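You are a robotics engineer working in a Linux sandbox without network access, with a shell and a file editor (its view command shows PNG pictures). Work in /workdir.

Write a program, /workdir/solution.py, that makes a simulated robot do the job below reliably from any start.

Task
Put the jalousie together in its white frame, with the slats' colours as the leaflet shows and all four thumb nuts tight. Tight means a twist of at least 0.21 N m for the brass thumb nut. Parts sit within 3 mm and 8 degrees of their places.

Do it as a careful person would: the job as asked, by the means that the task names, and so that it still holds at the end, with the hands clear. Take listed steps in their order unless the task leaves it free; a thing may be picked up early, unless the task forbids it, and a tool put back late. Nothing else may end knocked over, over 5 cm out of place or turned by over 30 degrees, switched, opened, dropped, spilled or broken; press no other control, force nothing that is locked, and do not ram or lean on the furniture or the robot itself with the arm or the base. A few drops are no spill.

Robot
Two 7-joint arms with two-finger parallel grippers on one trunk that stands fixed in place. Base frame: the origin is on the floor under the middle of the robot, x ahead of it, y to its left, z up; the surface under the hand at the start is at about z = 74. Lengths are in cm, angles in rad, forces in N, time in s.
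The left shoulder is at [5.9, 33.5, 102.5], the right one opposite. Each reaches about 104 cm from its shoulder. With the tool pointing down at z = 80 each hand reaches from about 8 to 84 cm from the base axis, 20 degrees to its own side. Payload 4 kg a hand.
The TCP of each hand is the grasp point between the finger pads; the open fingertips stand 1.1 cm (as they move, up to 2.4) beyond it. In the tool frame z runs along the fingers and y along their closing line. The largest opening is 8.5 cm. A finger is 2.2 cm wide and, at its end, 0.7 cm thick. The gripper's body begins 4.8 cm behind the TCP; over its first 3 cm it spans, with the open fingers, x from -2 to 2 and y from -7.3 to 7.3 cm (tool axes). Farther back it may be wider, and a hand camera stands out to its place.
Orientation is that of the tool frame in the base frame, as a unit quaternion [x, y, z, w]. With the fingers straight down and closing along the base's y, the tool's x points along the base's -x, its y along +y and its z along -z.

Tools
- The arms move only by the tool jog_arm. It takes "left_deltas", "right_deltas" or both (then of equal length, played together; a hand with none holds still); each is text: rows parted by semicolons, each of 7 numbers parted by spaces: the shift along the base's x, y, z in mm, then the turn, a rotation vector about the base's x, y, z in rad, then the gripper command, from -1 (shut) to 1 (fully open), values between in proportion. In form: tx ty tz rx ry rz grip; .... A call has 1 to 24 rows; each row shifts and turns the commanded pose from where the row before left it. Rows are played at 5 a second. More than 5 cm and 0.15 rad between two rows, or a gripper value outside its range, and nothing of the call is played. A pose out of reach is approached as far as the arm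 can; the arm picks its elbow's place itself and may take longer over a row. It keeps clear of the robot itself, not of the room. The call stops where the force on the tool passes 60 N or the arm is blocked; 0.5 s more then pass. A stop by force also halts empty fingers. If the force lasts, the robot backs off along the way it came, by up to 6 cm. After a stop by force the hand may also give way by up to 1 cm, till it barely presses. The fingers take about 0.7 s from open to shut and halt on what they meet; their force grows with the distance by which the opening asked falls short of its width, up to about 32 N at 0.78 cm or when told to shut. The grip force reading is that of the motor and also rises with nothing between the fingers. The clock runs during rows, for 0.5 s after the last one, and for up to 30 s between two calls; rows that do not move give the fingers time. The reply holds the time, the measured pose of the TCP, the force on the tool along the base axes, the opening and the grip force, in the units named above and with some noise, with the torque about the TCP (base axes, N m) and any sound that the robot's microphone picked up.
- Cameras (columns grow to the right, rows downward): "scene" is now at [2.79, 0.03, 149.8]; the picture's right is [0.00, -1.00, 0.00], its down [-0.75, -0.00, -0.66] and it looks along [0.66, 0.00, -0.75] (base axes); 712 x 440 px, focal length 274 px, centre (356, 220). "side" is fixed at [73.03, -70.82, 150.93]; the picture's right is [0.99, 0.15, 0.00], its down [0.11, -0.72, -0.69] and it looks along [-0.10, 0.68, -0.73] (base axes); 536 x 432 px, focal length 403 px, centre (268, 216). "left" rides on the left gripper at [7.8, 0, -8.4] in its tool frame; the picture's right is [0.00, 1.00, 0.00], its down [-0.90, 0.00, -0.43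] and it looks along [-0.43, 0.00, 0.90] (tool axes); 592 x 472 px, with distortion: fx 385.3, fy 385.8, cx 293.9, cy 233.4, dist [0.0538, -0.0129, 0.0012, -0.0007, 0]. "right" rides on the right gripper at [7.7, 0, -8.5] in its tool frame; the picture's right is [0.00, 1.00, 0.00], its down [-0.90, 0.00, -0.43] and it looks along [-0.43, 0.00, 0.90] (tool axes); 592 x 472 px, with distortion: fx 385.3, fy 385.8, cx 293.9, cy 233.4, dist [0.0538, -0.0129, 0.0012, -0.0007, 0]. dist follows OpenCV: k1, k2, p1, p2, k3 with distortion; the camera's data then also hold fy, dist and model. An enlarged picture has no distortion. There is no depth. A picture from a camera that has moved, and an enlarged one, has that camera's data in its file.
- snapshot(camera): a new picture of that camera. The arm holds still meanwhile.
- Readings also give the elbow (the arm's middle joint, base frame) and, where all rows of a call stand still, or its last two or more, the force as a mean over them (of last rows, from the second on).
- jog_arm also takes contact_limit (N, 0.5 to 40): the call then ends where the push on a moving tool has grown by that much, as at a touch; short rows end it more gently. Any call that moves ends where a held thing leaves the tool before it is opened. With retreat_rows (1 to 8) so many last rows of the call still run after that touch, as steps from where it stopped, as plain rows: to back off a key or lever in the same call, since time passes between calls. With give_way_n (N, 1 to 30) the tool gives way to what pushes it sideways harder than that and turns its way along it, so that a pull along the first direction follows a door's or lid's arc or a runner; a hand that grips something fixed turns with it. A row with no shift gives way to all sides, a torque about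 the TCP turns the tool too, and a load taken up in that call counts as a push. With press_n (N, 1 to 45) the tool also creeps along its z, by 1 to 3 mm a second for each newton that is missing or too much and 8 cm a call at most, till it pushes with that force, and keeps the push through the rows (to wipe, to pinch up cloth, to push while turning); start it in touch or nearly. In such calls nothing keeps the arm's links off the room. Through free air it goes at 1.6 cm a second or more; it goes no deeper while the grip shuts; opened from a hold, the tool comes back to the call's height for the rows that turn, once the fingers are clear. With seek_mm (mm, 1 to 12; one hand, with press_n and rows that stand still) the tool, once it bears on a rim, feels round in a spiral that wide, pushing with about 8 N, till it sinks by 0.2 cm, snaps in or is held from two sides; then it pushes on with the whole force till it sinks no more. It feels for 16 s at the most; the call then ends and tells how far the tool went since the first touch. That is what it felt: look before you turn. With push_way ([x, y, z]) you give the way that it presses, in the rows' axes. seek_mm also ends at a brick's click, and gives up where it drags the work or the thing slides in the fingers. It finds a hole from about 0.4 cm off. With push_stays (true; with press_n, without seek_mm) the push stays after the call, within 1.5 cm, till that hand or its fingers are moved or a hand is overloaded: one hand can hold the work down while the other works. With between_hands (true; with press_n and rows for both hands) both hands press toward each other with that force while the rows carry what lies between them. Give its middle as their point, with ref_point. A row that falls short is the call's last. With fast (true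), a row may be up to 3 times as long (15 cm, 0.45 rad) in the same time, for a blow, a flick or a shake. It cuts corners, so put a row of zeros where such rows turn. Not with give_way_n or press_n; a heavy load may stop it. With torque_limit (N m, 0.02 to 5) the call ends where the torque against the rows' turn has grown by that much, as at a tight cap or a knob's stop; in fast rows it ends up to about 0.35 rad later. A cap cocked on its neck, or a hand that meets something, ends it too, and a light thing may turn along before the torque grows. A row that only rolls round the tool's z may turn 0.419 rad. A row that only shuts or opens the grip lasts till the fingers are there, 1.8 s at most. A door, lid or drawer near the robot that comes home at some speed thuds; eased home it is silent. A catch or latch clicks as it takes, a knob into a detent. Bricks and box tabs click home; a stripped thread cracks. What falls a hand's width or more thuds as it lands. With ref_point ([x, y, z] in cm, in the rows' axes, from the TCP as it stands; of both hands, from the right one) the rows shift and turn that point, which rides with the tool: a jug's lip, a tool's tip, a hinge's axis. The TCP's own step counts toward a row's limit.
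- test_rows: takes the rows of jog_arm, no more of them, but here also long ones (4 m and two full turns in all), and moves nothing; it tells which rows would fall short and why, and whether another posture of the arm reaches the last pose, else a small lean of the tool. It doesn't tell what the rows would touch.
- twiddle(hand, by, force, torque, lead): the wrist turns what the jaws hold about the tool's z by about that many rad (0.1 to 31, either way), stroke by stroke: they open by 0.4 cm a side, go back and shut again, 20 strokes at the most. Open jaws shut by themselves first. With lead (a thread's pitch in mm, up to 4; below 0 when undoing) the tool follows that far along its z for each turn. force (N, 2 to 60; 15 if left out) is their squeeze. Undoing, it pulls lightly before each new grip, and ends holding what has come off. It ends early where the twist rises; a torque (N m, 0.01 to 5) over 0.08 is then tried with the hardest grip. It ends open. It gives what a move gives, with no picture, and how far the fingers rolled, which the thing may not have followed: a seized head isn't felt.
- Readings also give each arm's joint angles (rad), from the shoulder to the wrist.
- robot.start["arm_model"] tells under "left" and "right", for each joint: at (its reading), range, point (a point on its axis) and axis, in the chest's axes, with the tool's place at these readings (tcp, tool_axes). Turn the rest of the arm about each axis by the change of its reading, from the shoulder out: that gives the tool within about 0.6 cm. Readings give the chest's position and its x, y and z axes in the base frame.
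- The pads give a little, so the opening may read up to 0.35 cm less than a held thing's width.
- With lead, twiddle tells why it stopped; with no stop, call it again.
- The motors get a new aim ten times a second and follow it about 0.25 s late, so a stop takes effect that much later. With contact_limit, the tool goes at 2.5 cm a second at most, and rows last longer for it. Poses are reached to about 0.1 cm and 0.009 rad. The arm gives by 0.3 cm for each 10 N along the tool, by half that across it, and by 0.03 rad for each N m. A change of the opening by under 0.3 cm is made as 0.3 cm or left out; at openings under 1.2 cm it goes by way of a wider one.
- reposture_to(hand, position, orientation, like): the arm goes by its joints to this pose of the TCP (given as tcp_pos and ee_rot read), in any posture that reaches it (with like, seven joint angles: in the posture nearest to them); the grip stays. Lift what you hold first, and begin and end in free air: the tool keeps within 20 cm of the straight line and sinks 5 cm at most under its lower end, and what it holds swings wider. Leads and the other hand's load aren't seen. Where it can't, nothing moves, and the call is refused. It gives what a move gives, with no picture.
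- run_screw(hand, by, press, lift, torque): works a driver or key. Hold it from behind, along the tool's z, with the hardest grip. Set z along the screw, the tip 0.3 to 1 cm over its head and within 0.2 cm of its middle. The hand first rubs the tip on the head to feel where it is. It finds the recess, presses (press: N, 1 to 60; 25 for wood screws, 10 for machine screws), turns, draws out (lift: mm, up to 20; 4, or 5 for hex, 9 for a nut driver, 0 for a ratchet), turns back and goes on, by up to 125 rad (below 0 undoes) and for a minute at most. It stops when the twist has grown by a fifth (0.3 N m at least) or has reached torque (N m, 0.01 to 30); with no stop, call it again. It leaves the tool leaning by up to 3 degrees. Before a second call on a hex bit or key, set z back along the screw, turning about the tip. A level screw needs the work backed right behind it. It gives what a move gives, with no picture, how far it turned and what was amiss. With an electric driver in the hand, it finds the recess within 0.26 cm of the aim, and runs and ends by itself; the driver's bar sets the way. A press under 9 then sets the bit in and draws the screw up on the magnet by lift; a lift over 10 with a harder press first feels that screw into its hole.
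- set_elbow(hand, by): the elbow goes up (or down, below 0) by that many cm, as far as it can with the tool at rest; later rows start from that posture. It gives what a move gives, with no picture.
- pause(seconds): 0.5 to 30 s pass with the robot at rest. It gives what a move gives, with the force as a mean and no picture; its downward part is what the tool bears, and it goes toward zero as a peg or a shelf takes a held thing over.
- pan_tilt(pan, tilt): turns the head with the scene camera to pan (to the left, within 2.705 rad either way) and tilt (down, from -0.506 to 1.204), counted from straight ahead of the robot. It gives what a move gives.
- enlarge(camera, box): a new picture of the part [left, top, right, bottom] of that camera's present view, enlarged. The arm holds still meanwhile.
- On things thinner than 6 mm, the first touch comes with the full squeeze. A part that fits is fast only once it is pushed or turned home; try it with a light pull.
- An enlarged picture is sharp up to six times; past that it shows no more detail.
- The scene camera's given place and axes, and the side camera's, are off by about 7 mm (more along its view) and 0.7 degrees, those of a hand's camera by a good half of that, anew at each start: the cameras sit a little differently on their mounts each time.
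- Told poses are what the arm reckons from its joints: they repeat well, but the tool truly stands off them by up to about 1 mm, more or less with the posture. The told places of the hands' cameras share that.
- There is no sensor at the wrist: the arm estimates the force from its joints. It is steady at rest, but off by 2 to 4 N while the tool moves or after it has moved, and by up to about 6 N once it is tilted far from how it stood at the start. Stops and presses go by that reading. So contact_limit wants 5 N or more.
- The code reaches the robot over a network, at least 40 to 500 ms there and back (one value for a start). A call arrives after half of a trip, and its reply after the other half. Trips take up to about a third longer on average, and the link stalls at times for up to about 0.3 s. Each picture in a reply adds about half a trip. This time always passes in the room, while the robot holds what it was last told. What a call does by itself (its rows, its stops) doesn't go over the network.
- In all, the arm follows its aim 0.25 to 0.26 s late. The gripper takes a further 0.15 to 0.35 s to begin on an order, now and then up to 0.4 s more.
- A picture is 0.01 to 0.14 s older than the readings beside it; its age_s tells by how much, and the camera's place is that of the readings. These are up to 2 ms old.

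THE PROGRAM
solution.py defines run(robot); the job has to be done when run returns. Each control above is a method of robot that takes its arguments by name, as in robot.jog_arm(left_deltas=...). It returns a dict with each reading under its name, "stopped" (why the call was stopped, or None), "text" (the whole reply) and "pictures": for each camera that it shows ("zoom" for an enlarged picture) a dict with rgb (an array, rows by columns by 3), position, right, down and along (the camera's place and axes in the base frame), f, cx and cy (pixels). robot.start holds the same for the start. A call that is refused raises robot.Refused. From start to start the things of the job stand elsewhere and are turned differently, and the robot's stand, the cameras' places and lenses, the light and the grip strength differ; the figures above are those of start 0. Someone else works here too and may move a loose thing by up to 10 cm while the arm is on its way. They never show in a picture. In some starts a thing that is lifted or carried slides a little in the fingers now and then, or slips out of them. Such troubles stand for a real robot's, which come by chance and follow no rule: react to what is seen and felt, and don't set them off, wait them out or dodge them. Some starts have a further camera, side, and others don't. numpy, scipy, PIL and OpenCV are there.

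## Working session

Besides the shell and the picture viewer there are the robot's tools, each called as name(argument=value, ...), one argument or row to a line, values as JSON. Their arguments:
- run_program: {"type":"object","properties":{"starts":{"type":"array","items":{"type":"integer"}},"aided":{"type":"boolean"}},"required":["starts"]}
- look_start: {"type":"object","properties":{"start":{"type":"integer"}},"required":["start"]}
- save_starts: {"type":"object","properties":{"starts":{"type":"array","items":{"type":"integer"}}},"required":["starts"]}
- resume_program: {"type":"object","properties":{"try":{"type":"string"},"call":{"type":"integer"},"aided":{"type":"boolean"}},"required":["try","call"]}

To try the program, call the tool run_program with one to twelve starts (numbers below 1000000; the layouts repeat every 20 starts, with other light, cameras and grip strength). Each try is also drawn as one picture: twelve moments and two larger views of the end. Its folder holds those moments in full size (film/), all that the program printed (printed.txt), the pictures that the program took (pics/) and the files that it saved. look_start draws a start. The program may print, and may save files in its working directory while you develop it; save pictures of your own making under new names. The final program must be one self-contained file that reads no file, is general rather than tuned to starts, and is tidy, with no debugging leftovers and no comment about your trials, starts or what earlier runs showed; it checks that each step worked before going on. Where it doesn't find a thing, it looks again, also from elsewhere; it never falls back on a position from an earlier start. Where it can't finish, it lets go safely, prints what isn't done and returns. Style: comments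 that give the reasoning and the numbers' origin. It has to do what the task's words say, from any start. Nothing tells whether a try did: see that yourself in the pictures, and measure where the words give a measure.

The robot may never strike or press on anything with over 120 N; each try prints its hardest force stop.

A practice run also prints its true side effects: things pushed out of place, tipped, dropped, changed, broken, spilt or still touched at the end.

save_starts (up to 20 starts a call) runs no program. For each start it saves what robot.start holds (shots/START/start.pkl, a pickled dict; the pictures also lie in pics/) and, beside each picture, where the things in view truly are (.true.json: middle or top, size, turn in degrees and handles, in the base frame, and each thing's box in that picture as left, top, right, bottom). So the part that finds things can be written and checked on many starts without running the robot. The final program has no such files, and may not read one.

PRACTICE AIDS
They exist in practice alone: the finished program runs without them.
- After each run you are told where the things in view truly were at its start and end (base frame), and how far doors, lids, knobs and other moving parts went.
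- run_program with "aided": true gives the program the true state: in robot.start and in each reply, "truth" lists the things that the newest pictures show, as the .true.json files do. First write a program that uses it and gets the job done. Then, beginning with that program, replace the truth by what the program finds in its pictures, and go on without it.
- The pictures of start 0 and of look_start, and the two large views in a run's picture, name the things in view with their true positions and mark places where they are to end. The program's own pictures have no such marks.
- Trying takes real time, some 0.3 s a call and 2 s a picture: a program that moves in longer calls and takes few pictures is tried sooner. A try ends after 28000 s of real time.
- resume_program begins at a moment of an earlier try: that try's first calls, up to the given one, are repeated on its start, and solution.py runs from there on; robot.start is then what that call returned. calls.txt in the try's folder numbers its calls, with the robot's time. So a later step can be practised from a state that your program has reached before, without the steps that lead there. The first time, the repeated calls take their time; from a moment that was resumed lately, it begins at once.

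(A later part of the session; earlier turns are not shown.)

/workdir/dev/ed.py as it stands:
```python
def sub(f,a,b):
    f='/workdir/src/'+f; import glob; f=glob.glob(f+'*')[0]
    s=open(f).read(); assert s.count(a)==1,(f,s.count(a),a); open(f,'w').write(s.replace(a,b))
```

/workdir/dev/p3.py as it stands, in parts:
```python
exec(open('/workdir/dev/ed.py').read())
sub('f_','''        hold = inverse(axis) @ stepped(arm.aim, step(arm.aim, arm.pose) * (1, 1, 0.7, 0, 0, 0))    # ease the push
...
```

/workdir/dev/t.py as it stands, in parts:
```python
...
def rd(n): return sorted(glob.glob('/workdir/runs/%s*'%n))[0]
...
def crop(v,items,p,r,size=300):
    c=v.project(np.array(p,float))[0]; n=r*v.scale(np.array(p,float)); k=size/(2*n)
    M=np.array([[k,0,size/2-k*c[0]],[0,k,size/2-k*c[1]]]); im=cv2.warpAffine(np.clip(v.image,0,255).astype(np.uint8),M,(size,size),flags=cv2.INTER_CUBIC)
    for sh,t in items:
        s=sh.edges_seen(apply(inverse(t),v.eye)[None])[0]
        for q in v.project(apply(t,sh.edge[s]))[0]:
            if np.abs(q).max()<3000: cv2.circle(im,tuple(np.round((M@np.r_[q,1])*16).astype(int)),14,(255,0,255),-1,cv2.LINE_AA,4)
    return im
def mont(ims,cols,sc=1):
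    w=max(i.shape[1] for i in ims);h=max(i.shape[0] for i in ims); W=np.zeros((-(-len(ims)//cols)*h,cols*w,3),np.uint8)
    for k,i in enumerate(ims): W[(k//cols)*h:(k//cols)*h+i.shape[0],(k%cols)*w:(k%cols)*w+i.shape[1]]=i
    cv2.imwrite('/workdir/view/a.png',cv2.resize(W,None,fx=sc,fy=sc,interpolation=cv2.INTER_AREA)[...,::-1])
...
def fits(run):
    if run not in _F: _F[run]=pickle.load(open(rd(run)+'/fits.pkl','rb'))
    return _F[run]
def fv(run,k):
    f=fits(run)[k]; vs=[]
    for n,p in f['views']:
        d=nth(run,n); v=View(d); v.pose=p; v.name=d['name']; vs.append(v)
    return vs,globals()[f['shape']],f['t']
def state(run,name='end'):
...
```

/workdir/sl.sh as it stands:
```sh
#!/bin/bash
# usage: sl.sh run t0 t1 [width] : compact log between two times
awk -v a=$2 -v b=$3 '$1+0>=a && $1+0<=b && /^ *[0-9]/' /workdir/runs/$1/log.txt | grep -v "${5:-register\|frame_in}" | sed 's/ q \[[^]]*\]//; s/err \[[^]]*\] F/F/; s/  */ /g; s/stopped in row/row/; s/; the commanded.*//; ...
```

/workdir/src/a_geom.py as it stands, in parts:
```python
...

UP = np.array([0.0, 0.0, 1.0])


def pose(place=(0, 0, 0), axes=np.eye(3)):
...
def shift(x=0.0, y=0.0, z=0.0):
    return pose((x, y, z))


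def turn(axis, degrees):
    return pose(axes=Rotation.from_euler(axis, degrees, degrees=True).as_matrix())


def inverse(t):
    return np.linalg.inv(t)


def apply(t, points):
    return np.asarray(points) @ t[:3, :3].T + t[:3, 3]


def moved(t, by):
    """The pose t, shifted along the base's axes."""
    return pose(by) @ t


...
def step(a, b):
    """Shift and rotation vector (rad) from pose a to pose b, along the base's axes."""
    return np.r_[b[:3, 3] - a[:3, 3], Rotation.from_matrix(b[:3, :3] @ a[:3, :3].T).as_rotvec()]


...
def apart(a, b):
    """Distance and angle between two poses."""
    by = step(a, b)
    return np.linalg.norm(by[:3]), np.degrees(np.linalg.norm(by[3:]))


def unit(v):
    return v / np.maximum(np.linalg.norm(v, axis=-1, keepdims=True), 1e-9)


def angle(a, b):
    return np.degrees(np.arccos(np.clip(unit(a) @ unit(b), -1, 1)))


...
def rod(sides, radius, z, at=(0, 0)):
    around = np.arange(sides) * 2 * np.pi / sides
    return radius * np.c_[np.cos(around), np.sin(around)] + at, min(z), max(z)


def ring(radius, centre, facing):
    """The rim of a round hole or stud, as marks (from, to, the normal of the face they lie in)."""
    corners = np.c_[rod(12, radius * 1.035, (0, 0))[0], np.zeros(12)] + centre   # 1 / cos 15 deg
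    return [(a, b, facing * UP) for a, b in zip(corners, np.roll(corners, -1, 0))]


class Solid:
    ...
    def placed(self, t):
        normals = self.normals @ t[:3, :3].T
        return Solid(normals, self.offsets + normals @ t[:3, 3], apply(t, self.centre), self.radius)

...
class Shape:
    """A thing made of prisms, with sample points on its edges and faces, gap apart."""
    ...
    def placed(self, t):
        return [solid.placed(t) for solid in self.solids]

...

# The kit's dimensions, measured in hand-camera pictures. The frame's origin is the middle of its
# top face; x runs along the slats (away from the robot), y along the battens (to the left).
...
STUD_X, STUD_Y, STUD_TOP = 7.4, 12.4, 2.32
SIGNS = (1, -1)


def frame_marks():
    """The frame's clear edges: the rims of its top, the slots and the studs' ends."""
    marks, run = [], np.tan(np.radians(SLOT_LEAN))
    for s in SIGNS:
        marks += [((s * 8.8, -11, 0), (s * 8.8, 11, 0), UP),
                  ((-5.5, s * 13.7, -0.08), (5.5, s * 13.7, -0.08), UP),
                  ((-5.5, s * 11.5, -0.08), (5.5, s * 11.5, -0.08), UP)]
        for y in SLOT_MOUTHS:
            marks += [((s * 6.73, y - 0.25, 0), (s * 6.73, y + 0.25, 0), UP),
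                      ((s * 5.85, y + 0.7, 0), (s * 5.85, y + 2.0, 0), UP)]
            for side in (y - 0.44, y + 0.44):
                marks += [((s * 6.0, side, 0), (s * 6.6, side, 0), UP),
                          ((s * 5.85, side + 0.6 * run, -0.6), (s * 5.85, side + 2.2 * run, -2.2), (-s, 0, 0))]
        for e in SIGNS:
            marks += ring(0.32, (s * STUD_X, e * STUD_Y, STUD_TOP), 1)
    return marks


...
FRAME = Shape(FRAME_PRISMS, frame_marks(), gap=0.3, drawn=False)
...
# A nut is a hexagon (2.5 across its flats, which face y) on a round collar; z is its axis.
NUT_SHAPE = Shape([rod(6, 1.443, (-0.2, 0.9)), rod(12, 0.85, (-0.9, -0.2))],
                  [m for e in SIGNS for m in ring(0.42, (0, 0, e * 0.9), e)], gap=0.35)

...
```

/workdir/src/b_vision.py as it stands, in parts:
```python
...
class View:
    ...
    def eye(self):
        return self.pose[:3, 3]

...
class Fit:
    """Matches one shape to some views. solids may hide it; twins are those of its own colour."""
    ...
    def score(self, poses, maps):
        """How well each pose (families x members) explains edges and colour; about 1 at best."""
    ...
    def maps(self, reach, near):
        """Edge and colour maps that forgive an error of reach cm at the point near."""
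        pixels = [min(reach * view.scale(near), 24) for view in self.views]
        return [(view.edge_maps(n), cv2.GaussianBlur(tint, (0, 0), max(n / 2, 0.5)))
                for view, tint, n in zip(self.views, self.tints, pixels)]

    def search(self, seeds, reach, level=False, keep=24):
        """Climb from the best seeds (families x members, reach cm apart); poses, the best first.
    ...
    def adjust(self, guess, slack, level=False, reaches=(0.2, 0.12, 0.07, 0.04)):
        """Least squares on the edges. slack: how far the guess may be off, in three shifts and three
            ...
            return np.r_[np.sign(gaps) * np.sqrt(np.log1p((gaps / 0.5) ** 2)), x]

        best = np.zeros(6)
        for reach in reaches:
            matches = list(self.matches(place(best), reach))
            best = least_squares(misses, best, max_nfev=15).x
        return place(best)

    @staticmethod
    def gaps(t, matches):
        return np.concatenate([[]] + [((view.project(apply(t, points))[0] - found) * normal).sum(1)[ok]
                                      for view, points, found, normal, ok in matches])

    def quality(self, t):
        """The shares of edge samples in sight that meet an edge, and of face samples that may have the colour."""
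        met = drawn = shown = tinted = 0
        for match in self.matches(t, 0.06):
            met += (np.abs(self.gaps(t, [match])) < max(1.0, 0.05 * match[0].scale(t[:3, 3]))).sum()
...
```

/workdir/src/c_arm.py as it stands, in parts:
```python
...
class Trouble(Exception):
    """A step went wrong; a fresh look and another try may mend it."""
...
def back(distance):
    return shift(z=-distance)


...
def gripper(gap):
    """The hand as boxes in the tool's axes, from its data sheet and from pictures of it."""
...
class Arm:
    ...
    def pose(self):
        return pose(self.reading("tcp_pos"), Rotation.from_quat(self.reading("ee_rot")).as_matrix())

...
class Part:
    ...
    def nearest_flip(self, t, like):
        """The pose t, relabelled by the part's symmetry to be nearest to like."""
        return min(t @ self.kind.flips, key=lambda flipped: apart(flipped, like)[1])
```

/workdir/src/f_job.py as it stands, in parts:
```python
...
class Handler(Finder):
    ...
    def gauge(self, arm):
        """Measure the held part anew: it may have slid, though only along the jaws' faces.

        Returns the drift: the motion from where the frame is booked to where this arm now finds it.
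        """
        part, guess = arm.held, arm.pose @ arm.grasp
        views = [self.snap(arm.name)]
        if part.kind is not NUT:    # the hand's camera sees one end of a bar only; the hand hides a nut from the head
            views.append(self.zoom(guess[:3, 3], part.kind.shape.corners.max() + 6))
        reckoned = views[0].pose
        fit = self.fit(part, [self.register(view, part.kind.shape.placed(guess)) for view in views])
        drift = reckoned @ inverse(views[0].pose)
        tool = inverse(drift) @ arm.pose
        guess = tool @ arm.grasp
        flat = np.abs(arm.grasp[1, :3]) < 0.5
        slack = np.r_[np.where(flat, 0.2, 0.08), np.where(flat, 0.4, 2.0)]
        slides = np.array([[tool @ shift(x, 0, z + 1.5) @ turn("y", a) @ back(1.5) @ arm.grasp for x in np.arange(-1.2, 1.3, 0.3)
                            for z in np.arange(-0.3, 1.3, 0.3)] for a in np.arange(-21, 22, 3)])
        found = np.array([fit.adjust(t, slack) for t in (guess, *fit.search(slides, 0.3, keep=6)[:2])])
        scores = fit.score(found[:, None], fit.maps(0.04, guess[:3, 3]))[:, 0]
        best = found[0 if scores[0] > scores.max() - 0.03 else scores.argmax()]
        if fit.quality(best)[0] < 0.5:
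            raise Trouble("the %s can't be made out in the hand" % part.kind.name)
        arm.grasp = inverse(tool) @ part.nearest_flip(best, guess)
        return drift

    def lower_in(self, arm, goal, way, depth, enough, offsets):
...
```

```bash
cd /workdir && cat > dev/q7.py <<'E'
exec(open('/workdir/dev/t.py').read())
ims=[]
for k in (179,181,221,225,195,206):
    vs,sh,t=fv('017_start32',k); ims.append(crop(vs[0],[(sh,t)],t[:3,3],2.4,420))
mont(ims,3)
E
python3 dev/q7.py
```

```text
(no output)
```

View /workdir/view/a.png

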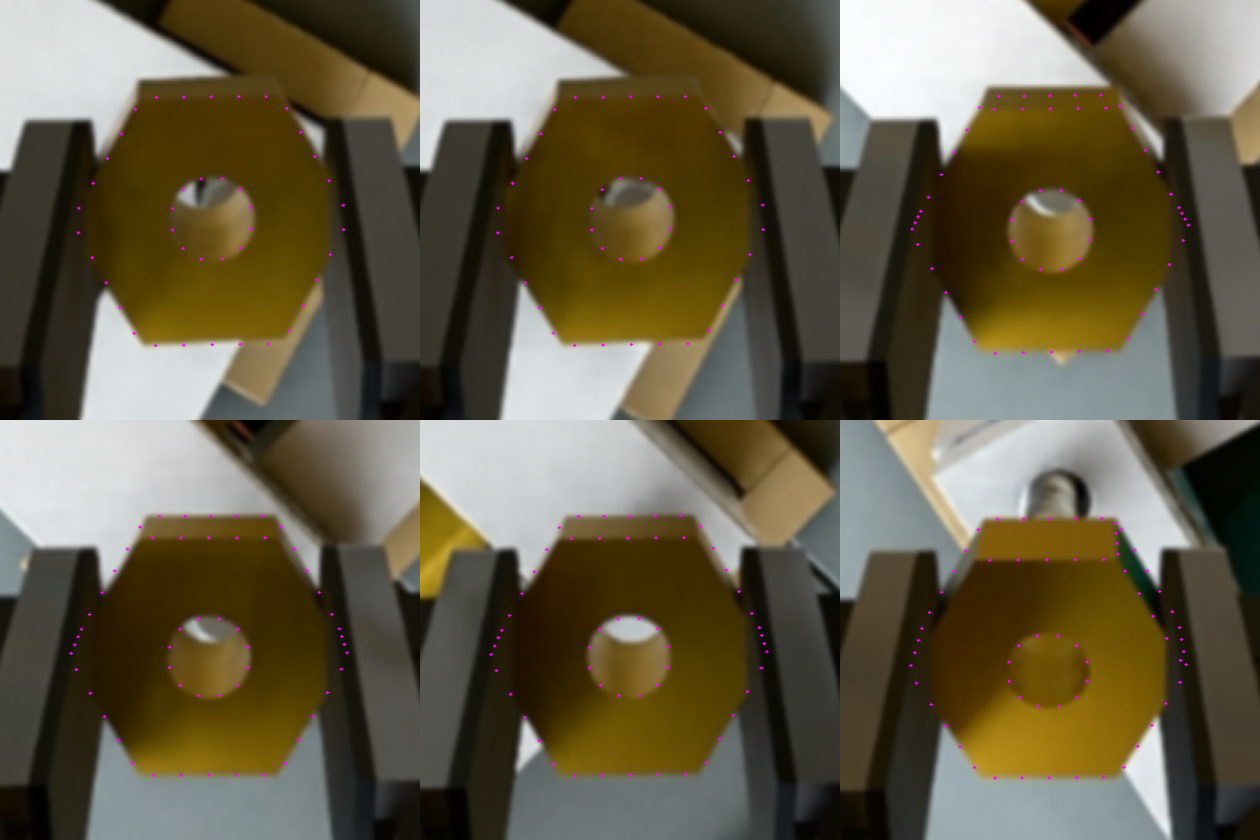

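```bash
cd /workdir && python3 - <<'E'
exec(open('dev/ed.py').read())
sub('a_','''# The kit's dimensions, measured''','''class Bored(Shape):
    """A shape with a bore along z. The rim at its far end, seen through it, tells much about the tilt."""

    def __init__(self, prisms, radius, half_length, gap):
        super().__init__(prisms, [m for e in SIGNS for m in ring(radius, (0, 0, e * half_length), e)], gap)
        self.radius, self.rims = radius, np.linalg.norm(self.edge[:, :2], axis=1) < 1.1 * radius

    def edges_seen(self, eyes):
        way = eyes[:, None] - self.edge
        at_near_end = self.edge + way * (-2 * self.edge[:, 2] / (way[..., 2] + 1e-9))[..., None]
        through = (np.linalg.norm(at_near_end[..., :2], axis=-1) < self.radius) & (way[..., 2] * self.edge[:, 2] < 0)
        return super().edges_seen(eyes) | (self.rims & through)


# The kit's dimensions, measured''')
sub('a_','''NUT_SHAPE = Shape([rod(6, 1.443, (-0.2, 0.9)), rod(12, 0.85, (-0.9, -0.2))],
                  [m for e in SIGNS for m in ring(0.42, (0, 0, e * 0.9), e)], gap=0.35)''','''NUT_SHAPE = Bored([rod(6, 1.443, (-0.2, 0.9)), rod(12, 0.85, (-0.9, -0.2))], 0.42, 0.9, gap=0.35)''')
sub('a_','''SIGNS = (1, -1)


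def frame_marks''','''

def frame_marks''')
sub('a_','''UP = np.array([0.0, 0.0, 1.0])
''','''UP = np.array([0.0, 0.0, 1.0])
SIGNS = (1, -1)
''')
sub('f_','''        guess = tool @ arm.grasp
        flat = np.abs(arm.grasp[1, :3]) < 0.5
        slack = np.r_[np.where(flat, 0.2, 0.08), np.where(flat, 0.4, 2.0)]
        slides = np.array([[tool @ shift(x, 0, z + 1.5) @ turn("y", a) @ back(1.5) @ arm.grasp for x in np.arange(-1.2, 1.3, 0.3)
                            for z in np.arange(-0.3, 1.3, 0.3)] for a in np.arange(-21, 22, 3)])
        found = np.array([fit.adjust(t, slack) for t in (guess, *fit.search(slides, 0.3, keep=6)[:2])])
        scores = fit.score(found[:, None], fit.maps(0.04, guess[:3, 3]))[:, 0]
        best = found[0 if scores[0] > scores.max() - 0.03 else scores.argmax()]
        if fit.quality(best)[0] < 0.5:
            raise Trouble("the %s can't be made out in the hand" % part.kind.name)
        arm.grasp = inverse(tool) @ part.nearest_flip(best, guess)
        return drift
''','''        found = fit.in_jaws(tool, arm.grasp)
        if fit.quality(found)[0] < 0.5:
            raise Trouble("the %s can't be made out in the hand" % part.kind.name)
        arm.grasp = inverse(tool) @ found
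        return drift
''')
sub('b_','''    @staticmethod
    def gaps(t, matches):''','''    def in_jaws(self, tool, grasp):
        """The pose of a thing that was gripped at grasp: it can only have slid and swung along the pads."""
        across = np.abs(grasp[1, :3]) > 0.4
        slack = np.r_[np.where(across, 0.1, 0.2), np.where(across, 2.0, 0.4)]
        slides = [shift(x, 0, z) for x in np.arange(-1.2, 1.3, 0.3) for z in np.arange(-0.3, 1.3, 0.3)]
        swings = np.arange(-24, 25, 3)
        pads = shift(z=1.5)
        seeds = np.array([[tool @ slide @ pads @ turn("y", a) @ inverse(pads) @ grasp for slide in slides] for a in swings])
        near = (tool @ grasp)[:3, 3]
        starts = seeds[np.arange(len(swings)), self.score(seeds, self.maps(0.25, near)).argmax(1)]
        found = np.array([self.adjust(t, slack) for t in (tool @ grasp, *starts)])
        # A slide is the exception, so it has to explain the pictures a little better.
        moves = np.linalg.norm(found[:, :3, 3] - near, axis=1)
        return found[(self.score(found[:, None], self.maps(0.04, near))[:, 0] - 0.05 * moves).argmax()]

    @staticmethod
    def gaps(t, matches):''')
E
cat > dev/q8.py <<'E'
exec(open('/workdir/dev/t.py').read())
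import re
def cases(run):
    for l in open(rd(run)+'/log.txt'):
        m=re.search(r'gauge .* \((\d+), \[.*TRUE (\[.*?\]) yaw (\S+) tilt (\d+)',l)
        if m: yield int(m[1]),np.array(eval(m[2])),int(m[4])
want=sys.argv[1]
for run in sys.argv[2:]:
    j=state(run,'end')
    for k,c,tilt in cases(run):
        vs,sh,t=fv(run,k)
        if sh is not globals()[want]: continue
        arm=j.left if 'left' in vs[0].name else j.right
        tool=vs[0].pose@inverse(j.mounts[arm.name])@inverse(arm.camera)
        for v in vs: v.blind=gripper({'N':2.5,'S':0.6,'B':2.8}[want[0]]).placed(tool)
        col='yellow' if want[0]=='N' else 'white' if want[0]=='B' else max(('yellow','teal'),key=lambda c:Fit(vs,sh,c).quality(t)[1])
        fit=Fit(vs,sh,col,j.fixtures+FRAME.placed(j.frame),FRAME.placed(j.frame) if col=='white' else ())
        g=inverse(tool)@t; out=[]; t0=time.time()
        for pert in (np.eye(4),shift(0.3,0,0.2)@shift(z=1.5)@turn('y',10)@back(1.5),shift(-0.5,0,-0.4)@shift(z=1.5)@turn('y',-8)@back(1.5)):
            r=fit.in_jaws(tool,pert@g); out.append('%4.1f %s'%(angle(r[:3,2],UP),(r[:3,3]-t[:3,3]).round(2)))
        print(run[4:],k,'true',tilt,'old %.1f'%angle(t[:3,2],UP),'new',*out,'%.1fs'%((time.time()-t0)/3))
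E
python3 dev/q8.py NUT_SHAPE 017_start32 017_start39 017_start20 016_start12 016_start19
```

```text
start32 153 true 0 old 0.5 new  4.9 [-0.04 -0.04 -0.02]  4.8 [ 0.04  0.06 -0.05]  5.0 [-0.04 -0.03 -0.04] 1.2s
start32 179 true 11 old 2.6 new 13.8 [-0.13 -0.1   0.02] 10.4 [0.18 0.11 0.38] 10.0 [0.18 0.11 0.37] 1.1s
start32 181 true 12 old 0.5 new  8.7 [-0.1  -0.07 -0.01] 12.2 [0.16 0.13 0.38]  8.7 [-0.1  -0.07  0.01] 1.1s
start32 195 true 0 old 0.3 new  0.7 [-0.   -0.01 -0.01]  0.8 [-0.   -0.01 -0.02]  0.9 [-0.   -0.02 -0.03] 1.1s
start32 206 true 1 old 0.8 new  1.3 [0.01 0.01 0.02]  0.7 [-0.01 -0.02 -0.03]  1.0 [0.01 0.01 0.01] 1.0s
start32 221 true 11 old 5.2 new  9.5 [0.09 0.04 0.19]  9.8 [0.09 0.04 0.14]  9.6 [0.09 0.04 0.19] 1.3s
start32 223 true 6 old 0.6 new  5.0 [0.1  0.05 0.2 ]  4.8 [0.1  0.05 0.17]  4.9 [0.1  0.05 0.2 ] 1.1s
start32 225 true 5 old 4.5 new  4.5 [ 0.   -0.02 -0.03]  4.5 [ 0.   -0.02 -0.02]  4.5 [ 0.   -0.02 -0.02] 1.1s
start39 180 true 22 old 20.7 new 20.7 [-0.01 -0.   -0.03] 20.9 [-0.01 -0.   -0.04] 21.0 [-0.01  0.01  0.01] 1.1s
start39 206 true 2 old 1.6 new  1.7 [-0.  0.  0.]  1.7 [0.   0.   0.01]  1.7 [-0. -0. -0.] 1.1s
start39 218 true 0 old 0.1 new  0.2 [-0.    0.    0.02]  0.8 [-0.01 -0.02 -0.04]  0.7 [-0.01 -0.01 -0.02] 1.0s
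start39 228 true 2 old 1.7 new  2.2 [-0.01  0.04  0.04]  1.7 [-0.   -0.01 -0.01]  2.1 [-0.01  0.03  0.03] 1.0s
start39 236 true 1 old 0.7 new  0.8 [-0.   -0.08 -0.09]  0.5 [-0.   -0.07 -0.09]  0.7 [-0.   -0.07 -0.08] 1.1s
start39 238 true 0 old 0.2 new  0.1 [-0. -0. -0.]  0.8 [ 0.   -0.07 -0.09]  0.3 [ 0.   -0.03 -0.04] 1.1s
start20 196 true 5 old 4.2 new  4.3 [ 0. -0. -0.]  4.3 [-0.01 -0.   -0.06]  4.5 [-0.01 -0.   -0.05] 1.2s
start20 224 true 1 old 0.3 new  0.6 [ 0.    0.01 -0.  ]  0.8 [-0.    0.   -0.04]  6.1 [-0.06 -0.04 -0.  ] 1.2s
start20 247 true 0 old 1.5 new  2.0 [ 0.03  0.   -0.03]  7.3 [-0.04 -0.06  0.01]  7.8 [-0.04 -0.06  0.01] 1.1s
start20 272 true 2 old 1.5 new  2.0 [-0.    0.04  0.04]  1.1 [-0.   -0.04 -0.05]  1.1 [-0.   -0.03 -0.04] 1.0s
start12 84 true 0 old 0.4 new  2.1 [-0.    0.03 -0.01]  1.9 [-0.    0.02 -0.05]  1.7 [-0.01  0.02 -0.01] 1.1s
start12 115 true 1 old 0.7 new  0.5 [-0.    0.01  0.01]  0.6 [-0.01 -0.01 -0.06]  0.7 [-0.01 -0.   -0.03] 1.1s
start12 117 true 1 old 0.4 new  1.3 [-0.   -0.   -0.01]  1.5 [-0.01 -0.02 -0.07]  1.4 [-0.01 -0.01 -0.03] 1.0s
start12 119 true 1 old 0.9 new  1.2 [-0.01 -0.03 -0.05]  1.1 [-0.01 -0.04 -0.1 ]  1.1 [-0.01 -0.02 -0.05] 1.1s
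start12 149 true 2 old 2.0 new  1.6 [-0.   -0.02 -0.04]  0.7 [-0.01 -0.05 -0.12]  1.0 [-0.01 -0.04 -0.08] 1.1s
start19 87 true 1 old 0.6 new  1.7 [ 0.   -0.02 -0.01]  1.5 [ 0.01 -0.01 -0.02]  1.6 [ 0.   -0.02 -0.02] 1.0s
start19 99 true 0 old 0.4 new  0.8 [-0.01 -0.02 -0.04]  0.4 [-0.01 -0.02 -0.07]  0.6 [-0.   -0.01 -0.02] 1.3s
```

```bash
cd /workdir && cat > dev/q9.py <<'E'
exec(open('/workdir/dev/t.py').read())
ims=[]
for run,k,true in (('017_start32',153,0),('017_start20',247,0),('017_start20',224,1),('017_start32',179,11),('017_start32',181,12),('017_start32',221,11)):
    j=state(run,'end'); vs,sh,t=fv(run,k); sh=NUT_SHAPE
    arm=j.left if 'left' in vs[0].name else j.right
    tool=vs[0].pose@inverse(j.mounts[arm.name])@inverse(arm.camera); vs[0].blind=gripper(2.5).placed(tool)
    fit=Fit(vs,sh,'yellow',j.fixtures+FRAME.placed(j.frame)); g=inverse(tool)@t
    out=[]; F=[]
    for a in range(-12,16,3):
        s=tool@shift(z=1.5)@turn('y',a)@back(1.5)@g; s=moved(s,apply(t,(0,0,.9))-apply(s,(0,0,.9)))
        r=fit.adjust(s,(.1,.1,.2,2,2,.4)); sc=fit.score(r[None,None],fit.maps(.04,t[:3,3]))[0,0]; out.append('%.0f:%.2f'%(np.degrees(step(t,r)[3:]@tool[:3,1]),sc)); F.append((sc,r))
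    print(run,k,true,*out); ims.append(crop(vs[0],[(sh,max(F,key=lambda f:f[0])[1])],t[:3,3],2.2,400))
mont(ims,3)
E
python3 dev/q9.py
```

```text
017_start32 153 0 -7:0.42 -5:0.45 -5:0.45 -4:0.46 0:0.45 3:0.45 5:0.45 5:0.46 8:0.42 8:0.41
017_start20 247 0 -7:0.42 -6:0.41 -6:0.42 1:0.40 1:0.40 1:0.40 1:0.40 1:0.40 6:0.34 9:0.31
017_start20 224 1 -9:0.45 -6:0.44 -6:0.46 0:0.46 0:0.46 1:0.46 1:0.46 5:0.35 8:0.36 10:0.36
017_start32 179 11 -8:0.24 -6:0.24 -4:0.25 -2:0.25 4:0.22 5:0.22 11:0.27 11:0.27 11:0.27 12:0.27
017_start32 181 12 -9:0.28 -8:0.28 -8:0.27 -3:0.26 -0:0.28 4:0.24 11:0.28 11:0.28 12:0.28 12:0.28
017_start32 221 11 -10:0.28 -8:0.28 -2:0.30 4:0.33 5:0.33 5:0.33 5:0.33 5:0.32 5:0.32 6:0.32
```

View /workdir/view/a.png

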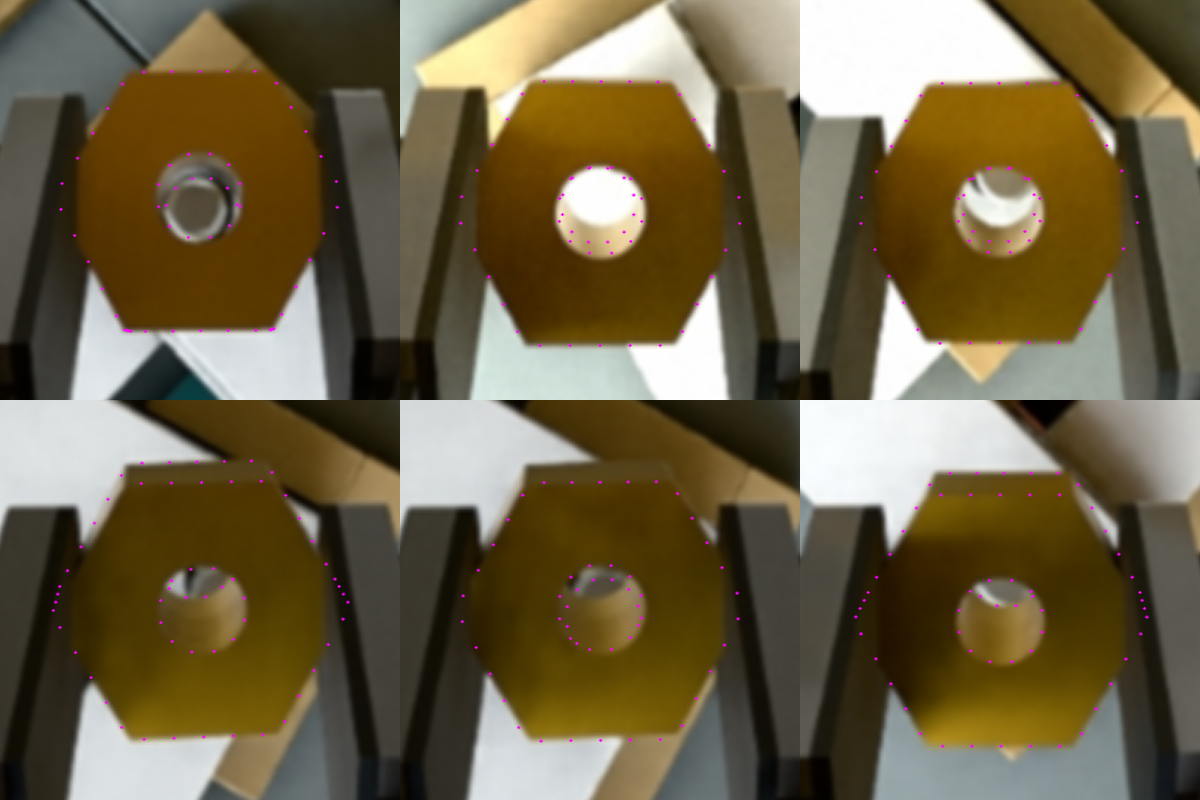

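```bash
cd /workdir && cat > dev/q8.py <<'E'
exec(open('/workdir/dev/t.py').read())
import re
from multiprocessing import Pool
def cases(run):
    for l in open(rd(run)+'/log.txt'):
        m=re.search(r'gauge .* \((\d+), \[.*TRUE (\[.*?\]) yaw (\S+) tilt (\d+)',l)
        if m and fits(run)[int(m[1])]['shape']=='NUT_SHAPE': yield run,int(m[1]),int(m[4])
PL=Shape([rod(6, 1.443, (-0.2, 0.9)), rod(12, 0.85, (-0.9, -0.2))],[m for e in SIGNS for m in ring(0.44, (0, 0, e * 0.9), e)], gap=0.25)
BO=Bored([rod(6, 1.443, (-0.2, 0.9)), rod(12, 0.85, (-0.9, -0.2))],0.44,0.9,gap=0.25)
def one(c):
    run,k,true=c; j=state(run,'end'); vs,sh,t=fv(run,k)
    arm=j.left if 'left' in vs[0].name else j.right
    tool=vs[0].pose@inverse(j.mounts[arm.name])@inverse(arm.camera); vs[0].blind=gripper(2.5).placed(tool); res=[]
    for sh in (PL,BO):
        fit=Fit(vs,sh,'yellow',j.fixtures+FRAME.placed(j.frame)); g=inverse(tool)@t; F=[]
        for a in range(-15,16,3):
            s=tool@shift(z=1.5)@turn('y',a)@back(1.5)@g; s=moved(s,apply(t,(0,0,.9))-apply(s,(0,0,.9)))
            F.append(fit.adjust(s,(.1,.1,.2,2,2,.4)))
        F=np.array(F); m=fit.maps(.04,t[:3,3]); tilts=np.array([angle(f[:3,2],UP) for f in F])
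        for maps in (m,[(e,0*c) for e,c in m]):
            sc=fit.score(F[:,None],maps)[:,0]
            res+=[tilts[(sc-p*tilts).argmax()] for p in (0,0.001,0.002)]
    return c,res
C=[c for run in ['017_start32','017_start39','017_start20']+['016_start%d'%s for s in(0,6,10,12,14,19)] for c in cases(run)]
R=Pool(os.cpu_count()).map(one,C)
E=np.array([np.array(r)-c[2] for c,r in R])
for (c,r),e in zip(R,E):
    if np.abs(e).max()>3: print(c,np.round(r).astype(int))
print(len(R),np.sqrt((E**2).mean(0)),(np.abs(E)>3).sum(0))
E
time python3 dev/q8.py
```

```text
('017_start32', 181, 12) [ 0  0  0 12 12 12  9  9  9 12 12 12]
('017_start32', 221, 11) [ 6  6  5 10 10  6 10  7  7 10 10 10]
('017_start20', 196, 5) [4 2 2 4 4 4 4 4 4 4 4 4]
('017_start20', 224, 1) [10  7  5 10  7  1  8  8  8  8  8  1]
('017_start20', 247, 0) [2 2 2 2 2 1 8 1 1 8 1 1]
('016_start0', 109, 1) [6 4 4 6 4 4 1 1 1 1 1 1]
('016_start12', 84, 0) [3 3 3 8 1 1 0 0 0 0 0 0]
('016_start12', 119, 1) [13  1  1  1  1  1  0  0  0  0  0  0]
41 [3.23 2.4  2.33 2.18 1.24 1.04 1.87 1.47 1.47 1.79 1.24 0.46] [5 4 4 3 1 1 3 3 3 2 1 0]
real	0m31.207s
user	0m53.999s
sys	0m1.199s
```

```bash
cd /workdir && python3 - <<'E'
exec(open('dev/ed.py').read())
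sub('a_','0.42, 0.9, gap=0.35)','0.44, 0.9, gap=0.3)')
sub('b_','''        # A slide is the exception, so it has to explain the pictures a little better.
        moves = np.linalg.norm(found[:, :3, 3] - near, axis=1)
        return found[(self.score(found[:, None], self.maps(0.04, near))[:, 0] - 0.05 * moves).argmax()]
''','''        # The fingers shade the colours, so the edges decide. A slide has to explain them a little better.
        scores = self.score(found[:, None], [(edges, 0 * tint) for edges, tint in self.maps(0.04, near)])[:, 0]
        best = found[(scores - np.array([apart(t, tool @ grasp) for t in found]) @ (0.03, 0.002)).argmax()]
        if len(self.views) == 1:    # blur makes a thing seem up to 2 mm nearer or farther
            ray = unit(near - self.views[0].eye)
            best = moved(best, -np.clip((best[:3, 3] - near) @ ray, -0.2, 0.2) * ray)
        return best
''')
E
cat > dev/q8.py <<'E'
exec(open('/workdir/dev/t.py').read())
import re
from multiprocessing import Pool
want=sys.argv[1]
def cases(run):
    for l in open(rd(run)+'/log.txt'):
        m=re.search(r'gauge .* \((\d+), \[.*TRUE (\[.*?\]) yaw (\S+) tilt (\d+)',l)
        if m and fits(run)[int(m[1])]['shape']==want: yield run,int(m[1]),int(m[4])
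def one(c):
    run,k,true=c; j=state(run,'end'); vs,sh,t=fv(run,k)
    arm=j.left if 'left' in vs[0].name else j.right
    tool=vs[0].pose@inverse(j.mounts[arm.name])@inverse(arm.camera)
    for v in vs: v.blind=gripper({'N':2.5,'S':0.6,'B':2.8}[want[0]]).placed(tool)
    col='yellow' if want[0]=='N' else 'white' if want[0]=='B' else max(('yellow','teal'),key=lambda c:Fit(vs,sh,c).quality(t)[1])
    fit=Fit(vs,sh,col,j.fixtures+FRAME.placed(j.frame),FRAME.placed(j.frame) if col=='white' else ())
    g=inverse(tool)@t; t0=time.time(); out=[]
    for pert in (np.eye(4),shift(0.3,0,-0.2)@shift(z=1.5)@turn('y',10)@back(1.5),shift(-0.5,0,-0.4)@shift(z=1.5)@turn('y',-8)@back(1.5))[:1 if want[0]=='N' else 3]:
        r=fit.in_jaws(tool,pert@g); out+=[angle(r[:3,2],UP)-true] if want[0]=='N' else [np.linalg.norm(apply(r,sh.corners)-apply(t,sh.corners),axis=1).max()]
    return c,out,time.time()-t0
C=[c for run in sys.argv[2:] for c in cases(run)]
R=Pool(os.cpu_count()).map(one,C)
E=np.array([r[1] for r in R])
for r in R:
    if np.abs(r[1]).max()>(2 if want[0]=='N' else 0.12): print(r[0],np.round(r[1],2))
print(len(R),np.sqrt((E**2).mean(0)),np.mean([r[2] for r in R]))
E
A="017_start32 017_start39 017_start20"; python3 dev/q8.py NUT_SHAPE $A 016_start0 016_start6 016_start10 016_start12 016_start14 016_start19; python3 dev/q8.py BATTEN_SHAPE $A 016_start0 016_start6; python3 dev/q8.py SLAT_SHAPE 017_start39 017_start32
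```

```text
('017_start20', 247, 0) [7.3]
41 [1.22] 1.2018253570649682
('017_start39', 148, 0) [0.19 0.06 0.07]
('017_start20', 160, 11) [0.14 0.14 0.15]
10 [0.08 0.06 0.06] 5.24977285861969
('017_start39', 87, 35) [0.27 0.07 0.29]
('017_start39', 112, 35) [0.01 0.13 0.13]
('017_start39', 122, 35) [0.17 0.17 0.16]
('017_start32', 58, 34) [0.17 0.18 0.19]
('017_start32', 73, 35) [0.16 0.17 0.16]
19 [0.1  0.09 0.11] 5.080064648076108
```

```bash
cd /workdir && grep -n "TROUBLE\|SOUND\|NOT ARR\|CANNOT\|seat off\|best_of" runs/017_start39/log.txt | cut -c1-190
```

```text
36: 133.3   best_of slat [ 54.   -14.96  76.26][35.   0.1 -0.1] (53, [23, 24], [0.86, 1.0]) 0.3s TRUE [54.1, -15.0, 76.3] yaw -90.0 tilt 35 err [-0.1   0.04 -0.04]
37: 133.3   seat off 0.11
50: 168.6   best_of slat [ 54.01 -12.28  76.26][34.8 -0.  -0.1] (60, [28, 29], [0.84, 1.0]) 0.2s TRUE [54.0, -12.3, 76.3] yaw -90.0 tilt 35 err [ 0.01  0.02 -0.04]
51: 168.6   seat off 0.12
64: 202.4   best_of slat [54.01 -9.57 76.28][35.   0.1 -0.1] (67, [33, 34], [0.84, 1.0]) 0.2s TRUE [54.0, -9.6, 76.3] yaw -90.0 tilt 35 err [ 0.01  0.03 -0.02]
65: 202.4   seat off 0.09
85: 275.4   best_of slat [54.01 -6.89 76.27][34.8 -0.  -0.2] (75, [39, 40], [0.83, 0.99]) 0.2s TRUE [54.0, -6.9, 76.3] yaw 90.0 tilt 35 err [ 0.01  0.01 -0.03]
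86: 275.4   seat off 0.10
99: 308.7   best_of slat [54.01 -4.18 76.29][34.9  0.1 -0.1] (82, [44, 45], [0.84, 1.0]) 0.2s TRUE [54.0, -4.1, 76.3] yaw -90.0 tilt 35 err [ 0.01 -0.08 -0.01]
100: 308.7   seat off 0.08
122: 390.8   best_of slat None (90, [50, 51], [0.45, 0.93]) 0.3s 
123: 390.8 TROUBLE the slat isn't to be seen in its place
146: 482.3   best_of slat [54.   -1.42 76.31][34.9 -0.2 -0.2] (100, [61, 62], [0.85, 1.0]) 0.3s TRUE [54.0, -1.4, 76.3] yaw 90.0 tilt 35 err [ 0.   -0.02  0.01]
147: 482.3   seat off 0.08
160: 515.2   best_of slat [54.    1.29 76.29][34.9 -0.1  0. ] (107, [66, 67], [0.83, 1.0]) 0.2s TRUE [53.9, 1.3, 76.3] yaw -90.0 tilt 35 err [ 0.1  -0.01 -0.01]
161: 515.2   seat off 0.08
183: 597.5   best_of slat None (115, [72, 73], [0.36, 0.88]) 0.3s 
184: 597.5 TROUBLE the slat isn't to be seen in its place
206: 688.2   best_of slat None (125, [83, 84], [0.37, 0.91]) 0.2s 
207: 688.2 TROUBLE the slat isn't to be seen in its place
229: 774.9   best_of slat [54.03  3.89 76.3 ][34.9 -0.  -0.4] (135, [94, 95], [0.87, 1.0]) 0.2s TRUE [54.1, 3.9, 76.3] yaw 90.0 tilt 35 err [-0.07 -0.01  0.  ]
230: 774.9   seat off 0.08
254: 819.9   best_of batten [61.42 -5.55 78.85][ 0.1 -0.2 89.8] (151, [102, 103], [0.77, 1.0]) 0.2s TRUE [61.5, -5.5, 78.8] yaw 90.0 tilt 0 err [-0.08 -0.05  0.05]
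255: 819.9   seat off 0.05
279: 864.2   best_of batten [46.55 -5.5  79.01][ 0.1  0.3 89.9] (167, [110, 111], [0.74, 1.0]) 0.3s TRUE [46.6, -5.5, 78.8] yaw 90.0 tilt 0 err [-0.05 -0.    0.21]
280: 864.2   seat off 0.19
301: 905.1 TROUBLE the nut has slid too far in the fingers
322: 964.7 TROUBLE the jaws missed the nut
366:1268.5   NOT ARRIVED right [60.03  5.64 86.35][-179.1  -19.    31.5] [59.81  5.71 85.48][-179.2  -18.9   31.9] [ 0.38  0.84 -0.46  1.33  0.53  0.74 -0.44] 'time_s: 1268.5\nleft_tcp_pos: 
368:1277.4   best_of nut [61.36  6.81 80.39][-0.1 -0.1  5.6] (208, [138], [0.89, 1.0]) 0.1s TRUE [61.5, 6.9, 80.2] yaw 95.0 tilt 0 err [-0.14 -0.09  0.19]
419:1554.4   NOT ARRIVED right [ 59.19 -16.68  86.49][180.  -19.9 -30.7] [ 59.61 -16.93  85.75][-179.9  -19.7  -30.5] [ 0.9   0.73  0.72  1.65 -0.29  0.69 -0.69] 'time_s: 1554.4\nleft_tcp_po
421:1561.4   best_of nut [ 61.21 -17.9   80.41][ 0.  -0.1  4.4] (220, [145], [0.97, 1.0]) 0.2s TRUE [61.3, -18.0, 80.2] yaw -86.0 tilt 0 err [-0.09  0.1   0.21]
459:1821.6   NOT ARRIVED right [46.49  6.87 86.97][-179.2    1.5   13.3] [46.67  6.78 86.12][-179.2    1.3   14. ] [ 0.67  0.79 -0.18  1.27  0.11  1.11 -0.61] 'time_s: 1821.6\nleft_tcp_pos: 
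461:1828.0   best_of nut [46.59  6.92 80.11][-0.3 -0.2 50.3] (230, [152], [0.96, 1.0]) 0.2s TRUE [46.5, 6.8, 80.2] yaw -99.0 tilt 0 err [ 0.09  0.12 -0.09]
508:2109.4   NOT ARRIVED right [ 46.52 -18.16  86.61][-179.6    0.4   -4. ] [ 46.46 -18.06  85.79][-179.6    0.2   -3.8] [ 0.35  0.51  0.01  1.82 -0.02  0.81 -0.39] 'time_s: 2109.4\nleft_tcp
510:2114.5   best_of nut [ 46.51 -17.93  80.21][-0.1 -0.5 33.5] (240, [160], [0.98, 1.0]) 0.2s TRUE [46.6, -18.0, 80.2] yaw -177.0 tilt 0 err [-0.09  0.07  0.01]
```

```bash
cd /workdir && ./sl.sh 017_start39 365 483 190; ./sl.sh 017_start39 575 690 190 | grep -v "plan\|blobs"; cat > dev/q9.py <<'E'
exec(open('/workdir/dev/t.py').read())
ims=[]
for k in (87,90,112,115):
    vs,sh,t=fv('017_start39',k)
    ims+=[crop(v,[(sh,t)],t[:3,3],9,400) for v in vs]
mont(ims,4)
E
python3 dev/q9.py
```

```text
 370.8 gauge [0.05 -0.13 0.05 -1.15 -1.07 -0.46] (87, [48, 49], [0.76, 1.0]) TRUE [53.8, -5.2, 81.6] yaw 90.0 tilt 35 err [0.19 -0.13 0.02]
 378.3 STOP row 9 (right hand): touch
 378.3 feel right short 1.16 F [-1. -0.4 -0.4] TRUE [53.8, -3.7, 79.8] yaw 90.0 tilt 36 err [0.17 -0.07 0.02]
 386.2 feel right short 0.21 F [2.3 -1.2 5.2] TRUE [53.8, -3.2, 79.1] yaw 89.0 tilt 38 err [0.28 -0.05 -0.06]
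 390.8 best_of slat None (90, [50, 51], [0.45, 0.93]) 0.3s 
 390.8 TROUBLE the slat isn't to be seen in its place
 398.6 frame [54.01 -5.44 78.33][0. -0. 0.] (91, [52], [0.94, 0.96])
 398.6 blobs slat 54 [[54.0, -2.0, 77.0]]
 406.6 detect slat [53.95 -2.32 77.64][39.7 19.8 14.6] (92, [55, 56], [0.86, 1.0]) 6.8s TRUE [53.9, -2.3, 77.7] yaw 89.0 tilt 44 err [0.05 -0.02 -0.06]
 406.6 plan slat [53.9 -2.3 77.6] 0.0s None
 406.6 plan slat [53.9 -2.3 77.6] 0.1s right cost 3.6 w 0.6 grip [-2.32 0. 3.18][-0. -15. 0.] skew 0 goal [39.49 20.55 76.05][-0. -0. 90.]
 425.7 detect slat [53.86 -2.22 77.63][39.7 19.8 15.1] (93, [57], [0.92, 1.0]) 0.3s TRUE [53.9, -2.3, 77.7] yaw 89.0 tilt 44 err [-0.04 0.08 -0.07]
 433.2 STOP row 7 (right hand): touch
 433.2 feel right short 0.10 F [-0.9 -1.6 1.1] 
 434.5 held right gap 0.6 23.8 TRUE [53.9, -2.3, 77.7] yaw 89.0 tilt 44 err [-0.04 0.08 -0.06]
 438.2 feel right short -0.04 F [-0.7 1.3 -0.6] TRUE [53.9, -6.3, 82.9] yaw 89.0 tilt 44 err [0. 0.12 -0.05]
 447.6 feel right short 0.09 F [-0.2 0. 2.4] TRUE [39.5, 20.5, 76.0] yaw -180.0 tilt 0 err [0.04 0.11 -0.01]
 451.6 plan slat [39.5 20.6 76. ] 0.0s right cost 0.9 w 0.6 grip [-0.1 0. 3.13][-0. -5. 0.] skew 0 goal [54. -3.03 78.74][35. -0. 0.]
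 453.9 detect slat [39.45 20.49 76.04][0. -0.1 90.3] (94, [58], [0.93, 1.0]) 0.4s TRUE [39.5, 20.5, 76.0] yaw -180.0 tilt 0 err [-0.05 -0.01 0.04]
 461.4 feel right short -0.04 F [-0.7 -0.9 0.4] 
 462.9 held right gap 0.6 24.0 TRUE [39.4, 20.5, 76.0] yaw -180.0 tilt 0 err [-0.02 -0.01 0.04]
 464.4 feel right short 0.01 F [-1.2 0. -1.6] TRUE [39.4, 20.4, 77.3] yaw -180.0 tilt 0 err [-0.03 0.05 0.04]
 470.2 gauge [0.05 -0.14 0.11 -1.48 0.22 -0.02] (97, [59, 60], [0.98, 1.0]) TRUE [54.1, -5.2, 81.4] yaw 90.0 tilt 35 err [0.01 -0.06 0.16]
 478.2 feel right short -0.03 F [-0.2 -1.1 0.8] TRUE [53.9, -3.0, 78.7] yaw 90.0 tilt 36 err [0.01 -0.09 0.18]
 482.3 best_of slat [54. -1.42 76.31][34.9 -0.2 -0.2] (100, [61, 62], [0.85, 1.0]) 0.3s TRUE [54.0, -1.4, 76.3] yaw 90.0 tilt 35 err [0. -0.02 0.01]
 482.3 seat off 0.08
 482.3 STEP 7 slat 7 call 258
 482.3 plan slat [55.5 21.8 76.7] 0.0s right cost 6.5 w 0.6 grip [-0.32 0. 3.18][-0. -15. 0.] skew 0 goal [54. -0.33 78.74][35. -0. 0.]
 577.9 gauge [0.11 -0.15 0.11 -1.44 -0.33 -0.02] (112, [70, 71], [0.96, 1.0]) TRUE [54.0, 0.2, 81.6] yaw 90.0 tilt 35 err [0.06 -0.09 0.13]
 585.0 STOP row 8 (right hand): touch
 585.0 feel right short 1.16 F [1.6 -0.1 1. ] TRUE [53.8, 1.7, 79.8] yaw 90.0 tilt 36 err [0.12 -0.05 0.1 ]
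 592.7 feel right short 0.31 F [1.7 -2.8 4.6] TRUE [53.8, 2.1, 79.2] yaw 89.0 tilt 37 err [0.19 0.01 -0. ]
 597.5 best_of slat None (115, [72, 73], [0.36, 0.88]) 0.3s 
 597.5 TROUBLE the slat isn't to be seen in its place
 605.6 frame [53.99 -5.44 78.33][0. 0. 0.1] (116, [74], [0.93, 0.95])
 613.2 detect slat [53.58 3.11 77.65][41.3 20.2 15.4] (117, [77, 78], [0.74, 1.0]) 5.8s TRUE [53.5, 3.1, 77.8] yaw 88.0 tilt 46 err [0.08 0.01 -0.15]
 630.9 detect slat [53.57 3.16 77.65][41.3 20.2 15.7] (118, [79], [0.98, 1.0]) 0.4s TRUE [53.5, 3.1, 77.8] yaw 88.0 tilt 46 err [0.07 0.06 -0.15]
 638.2 feel right short 0.11 F [-0.1 -2. 3.7] 
 639.8 held right gap 0.6 23.1 TRUE [53.6, 3.1, 77.8] yaw 88.0 tilt 46 err [-0.03 0.09 -0.12]
 643.5 feel right short -0.00 F [-0.9 0.2 0. ] TRUE [53.4, -1.0, 82.8] yaw 88.0 tilt 45 err [0.03 0.1 -0.04]
 652.4 feel right short 0.11 F [-0.1 -0.2 3.3] TRUE [41.5, 22.4, 76.0] yaw -180.0 tilt 0 err [-0.07 0.19 0. ]
 658.6 detect slat [41.33 22.47 76.04][0. -0.1 90. ] (119, [80], [0.97, 1.0]) 0.2s TRUE [41.4, 22.4, 76.0] yaw -180.0 tilt 0 err [-0.07 0.07 0.04]
 665.9 feel right short 0.08 F [-0.5 0.4 0.1] 
 667.2 held right gap 0.6 23.7 TRUE [41.3, 22.5, 76.0] yaw 180.0 tilt 0 err [-0.01 -0.03 0.04]
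 668.7 feel right short -0.03 F [0.3 -0.3 -0.5] TRUE [41.3, 22.5, 77.3] yaw 180.0 tilt 0 err [-0.03 -0.03 0.02]
 674.9 gauge [0.17 -0.15 0.07 -1.33 -0.25 0.01] (122, [81, 82], [0.93, 1.0]) TRUE [54.1, 0.3, 81.6] yaw 90.0 tilt 35 err [0.06 -0.06 0.01]
 682.9 feel right short 0.25 F [2.2 -0.5 5.7] TRUE [53.9, 2.1, 79.1] yaw 88.0 tilt 37 err [0.26 0.04 -0. ]
 688.2 best_of slat None (125, [83, 84], [0.37, 0.91]) 0.2s 
 688.2 TROUBLE the slat isn't to be seen in its place
```

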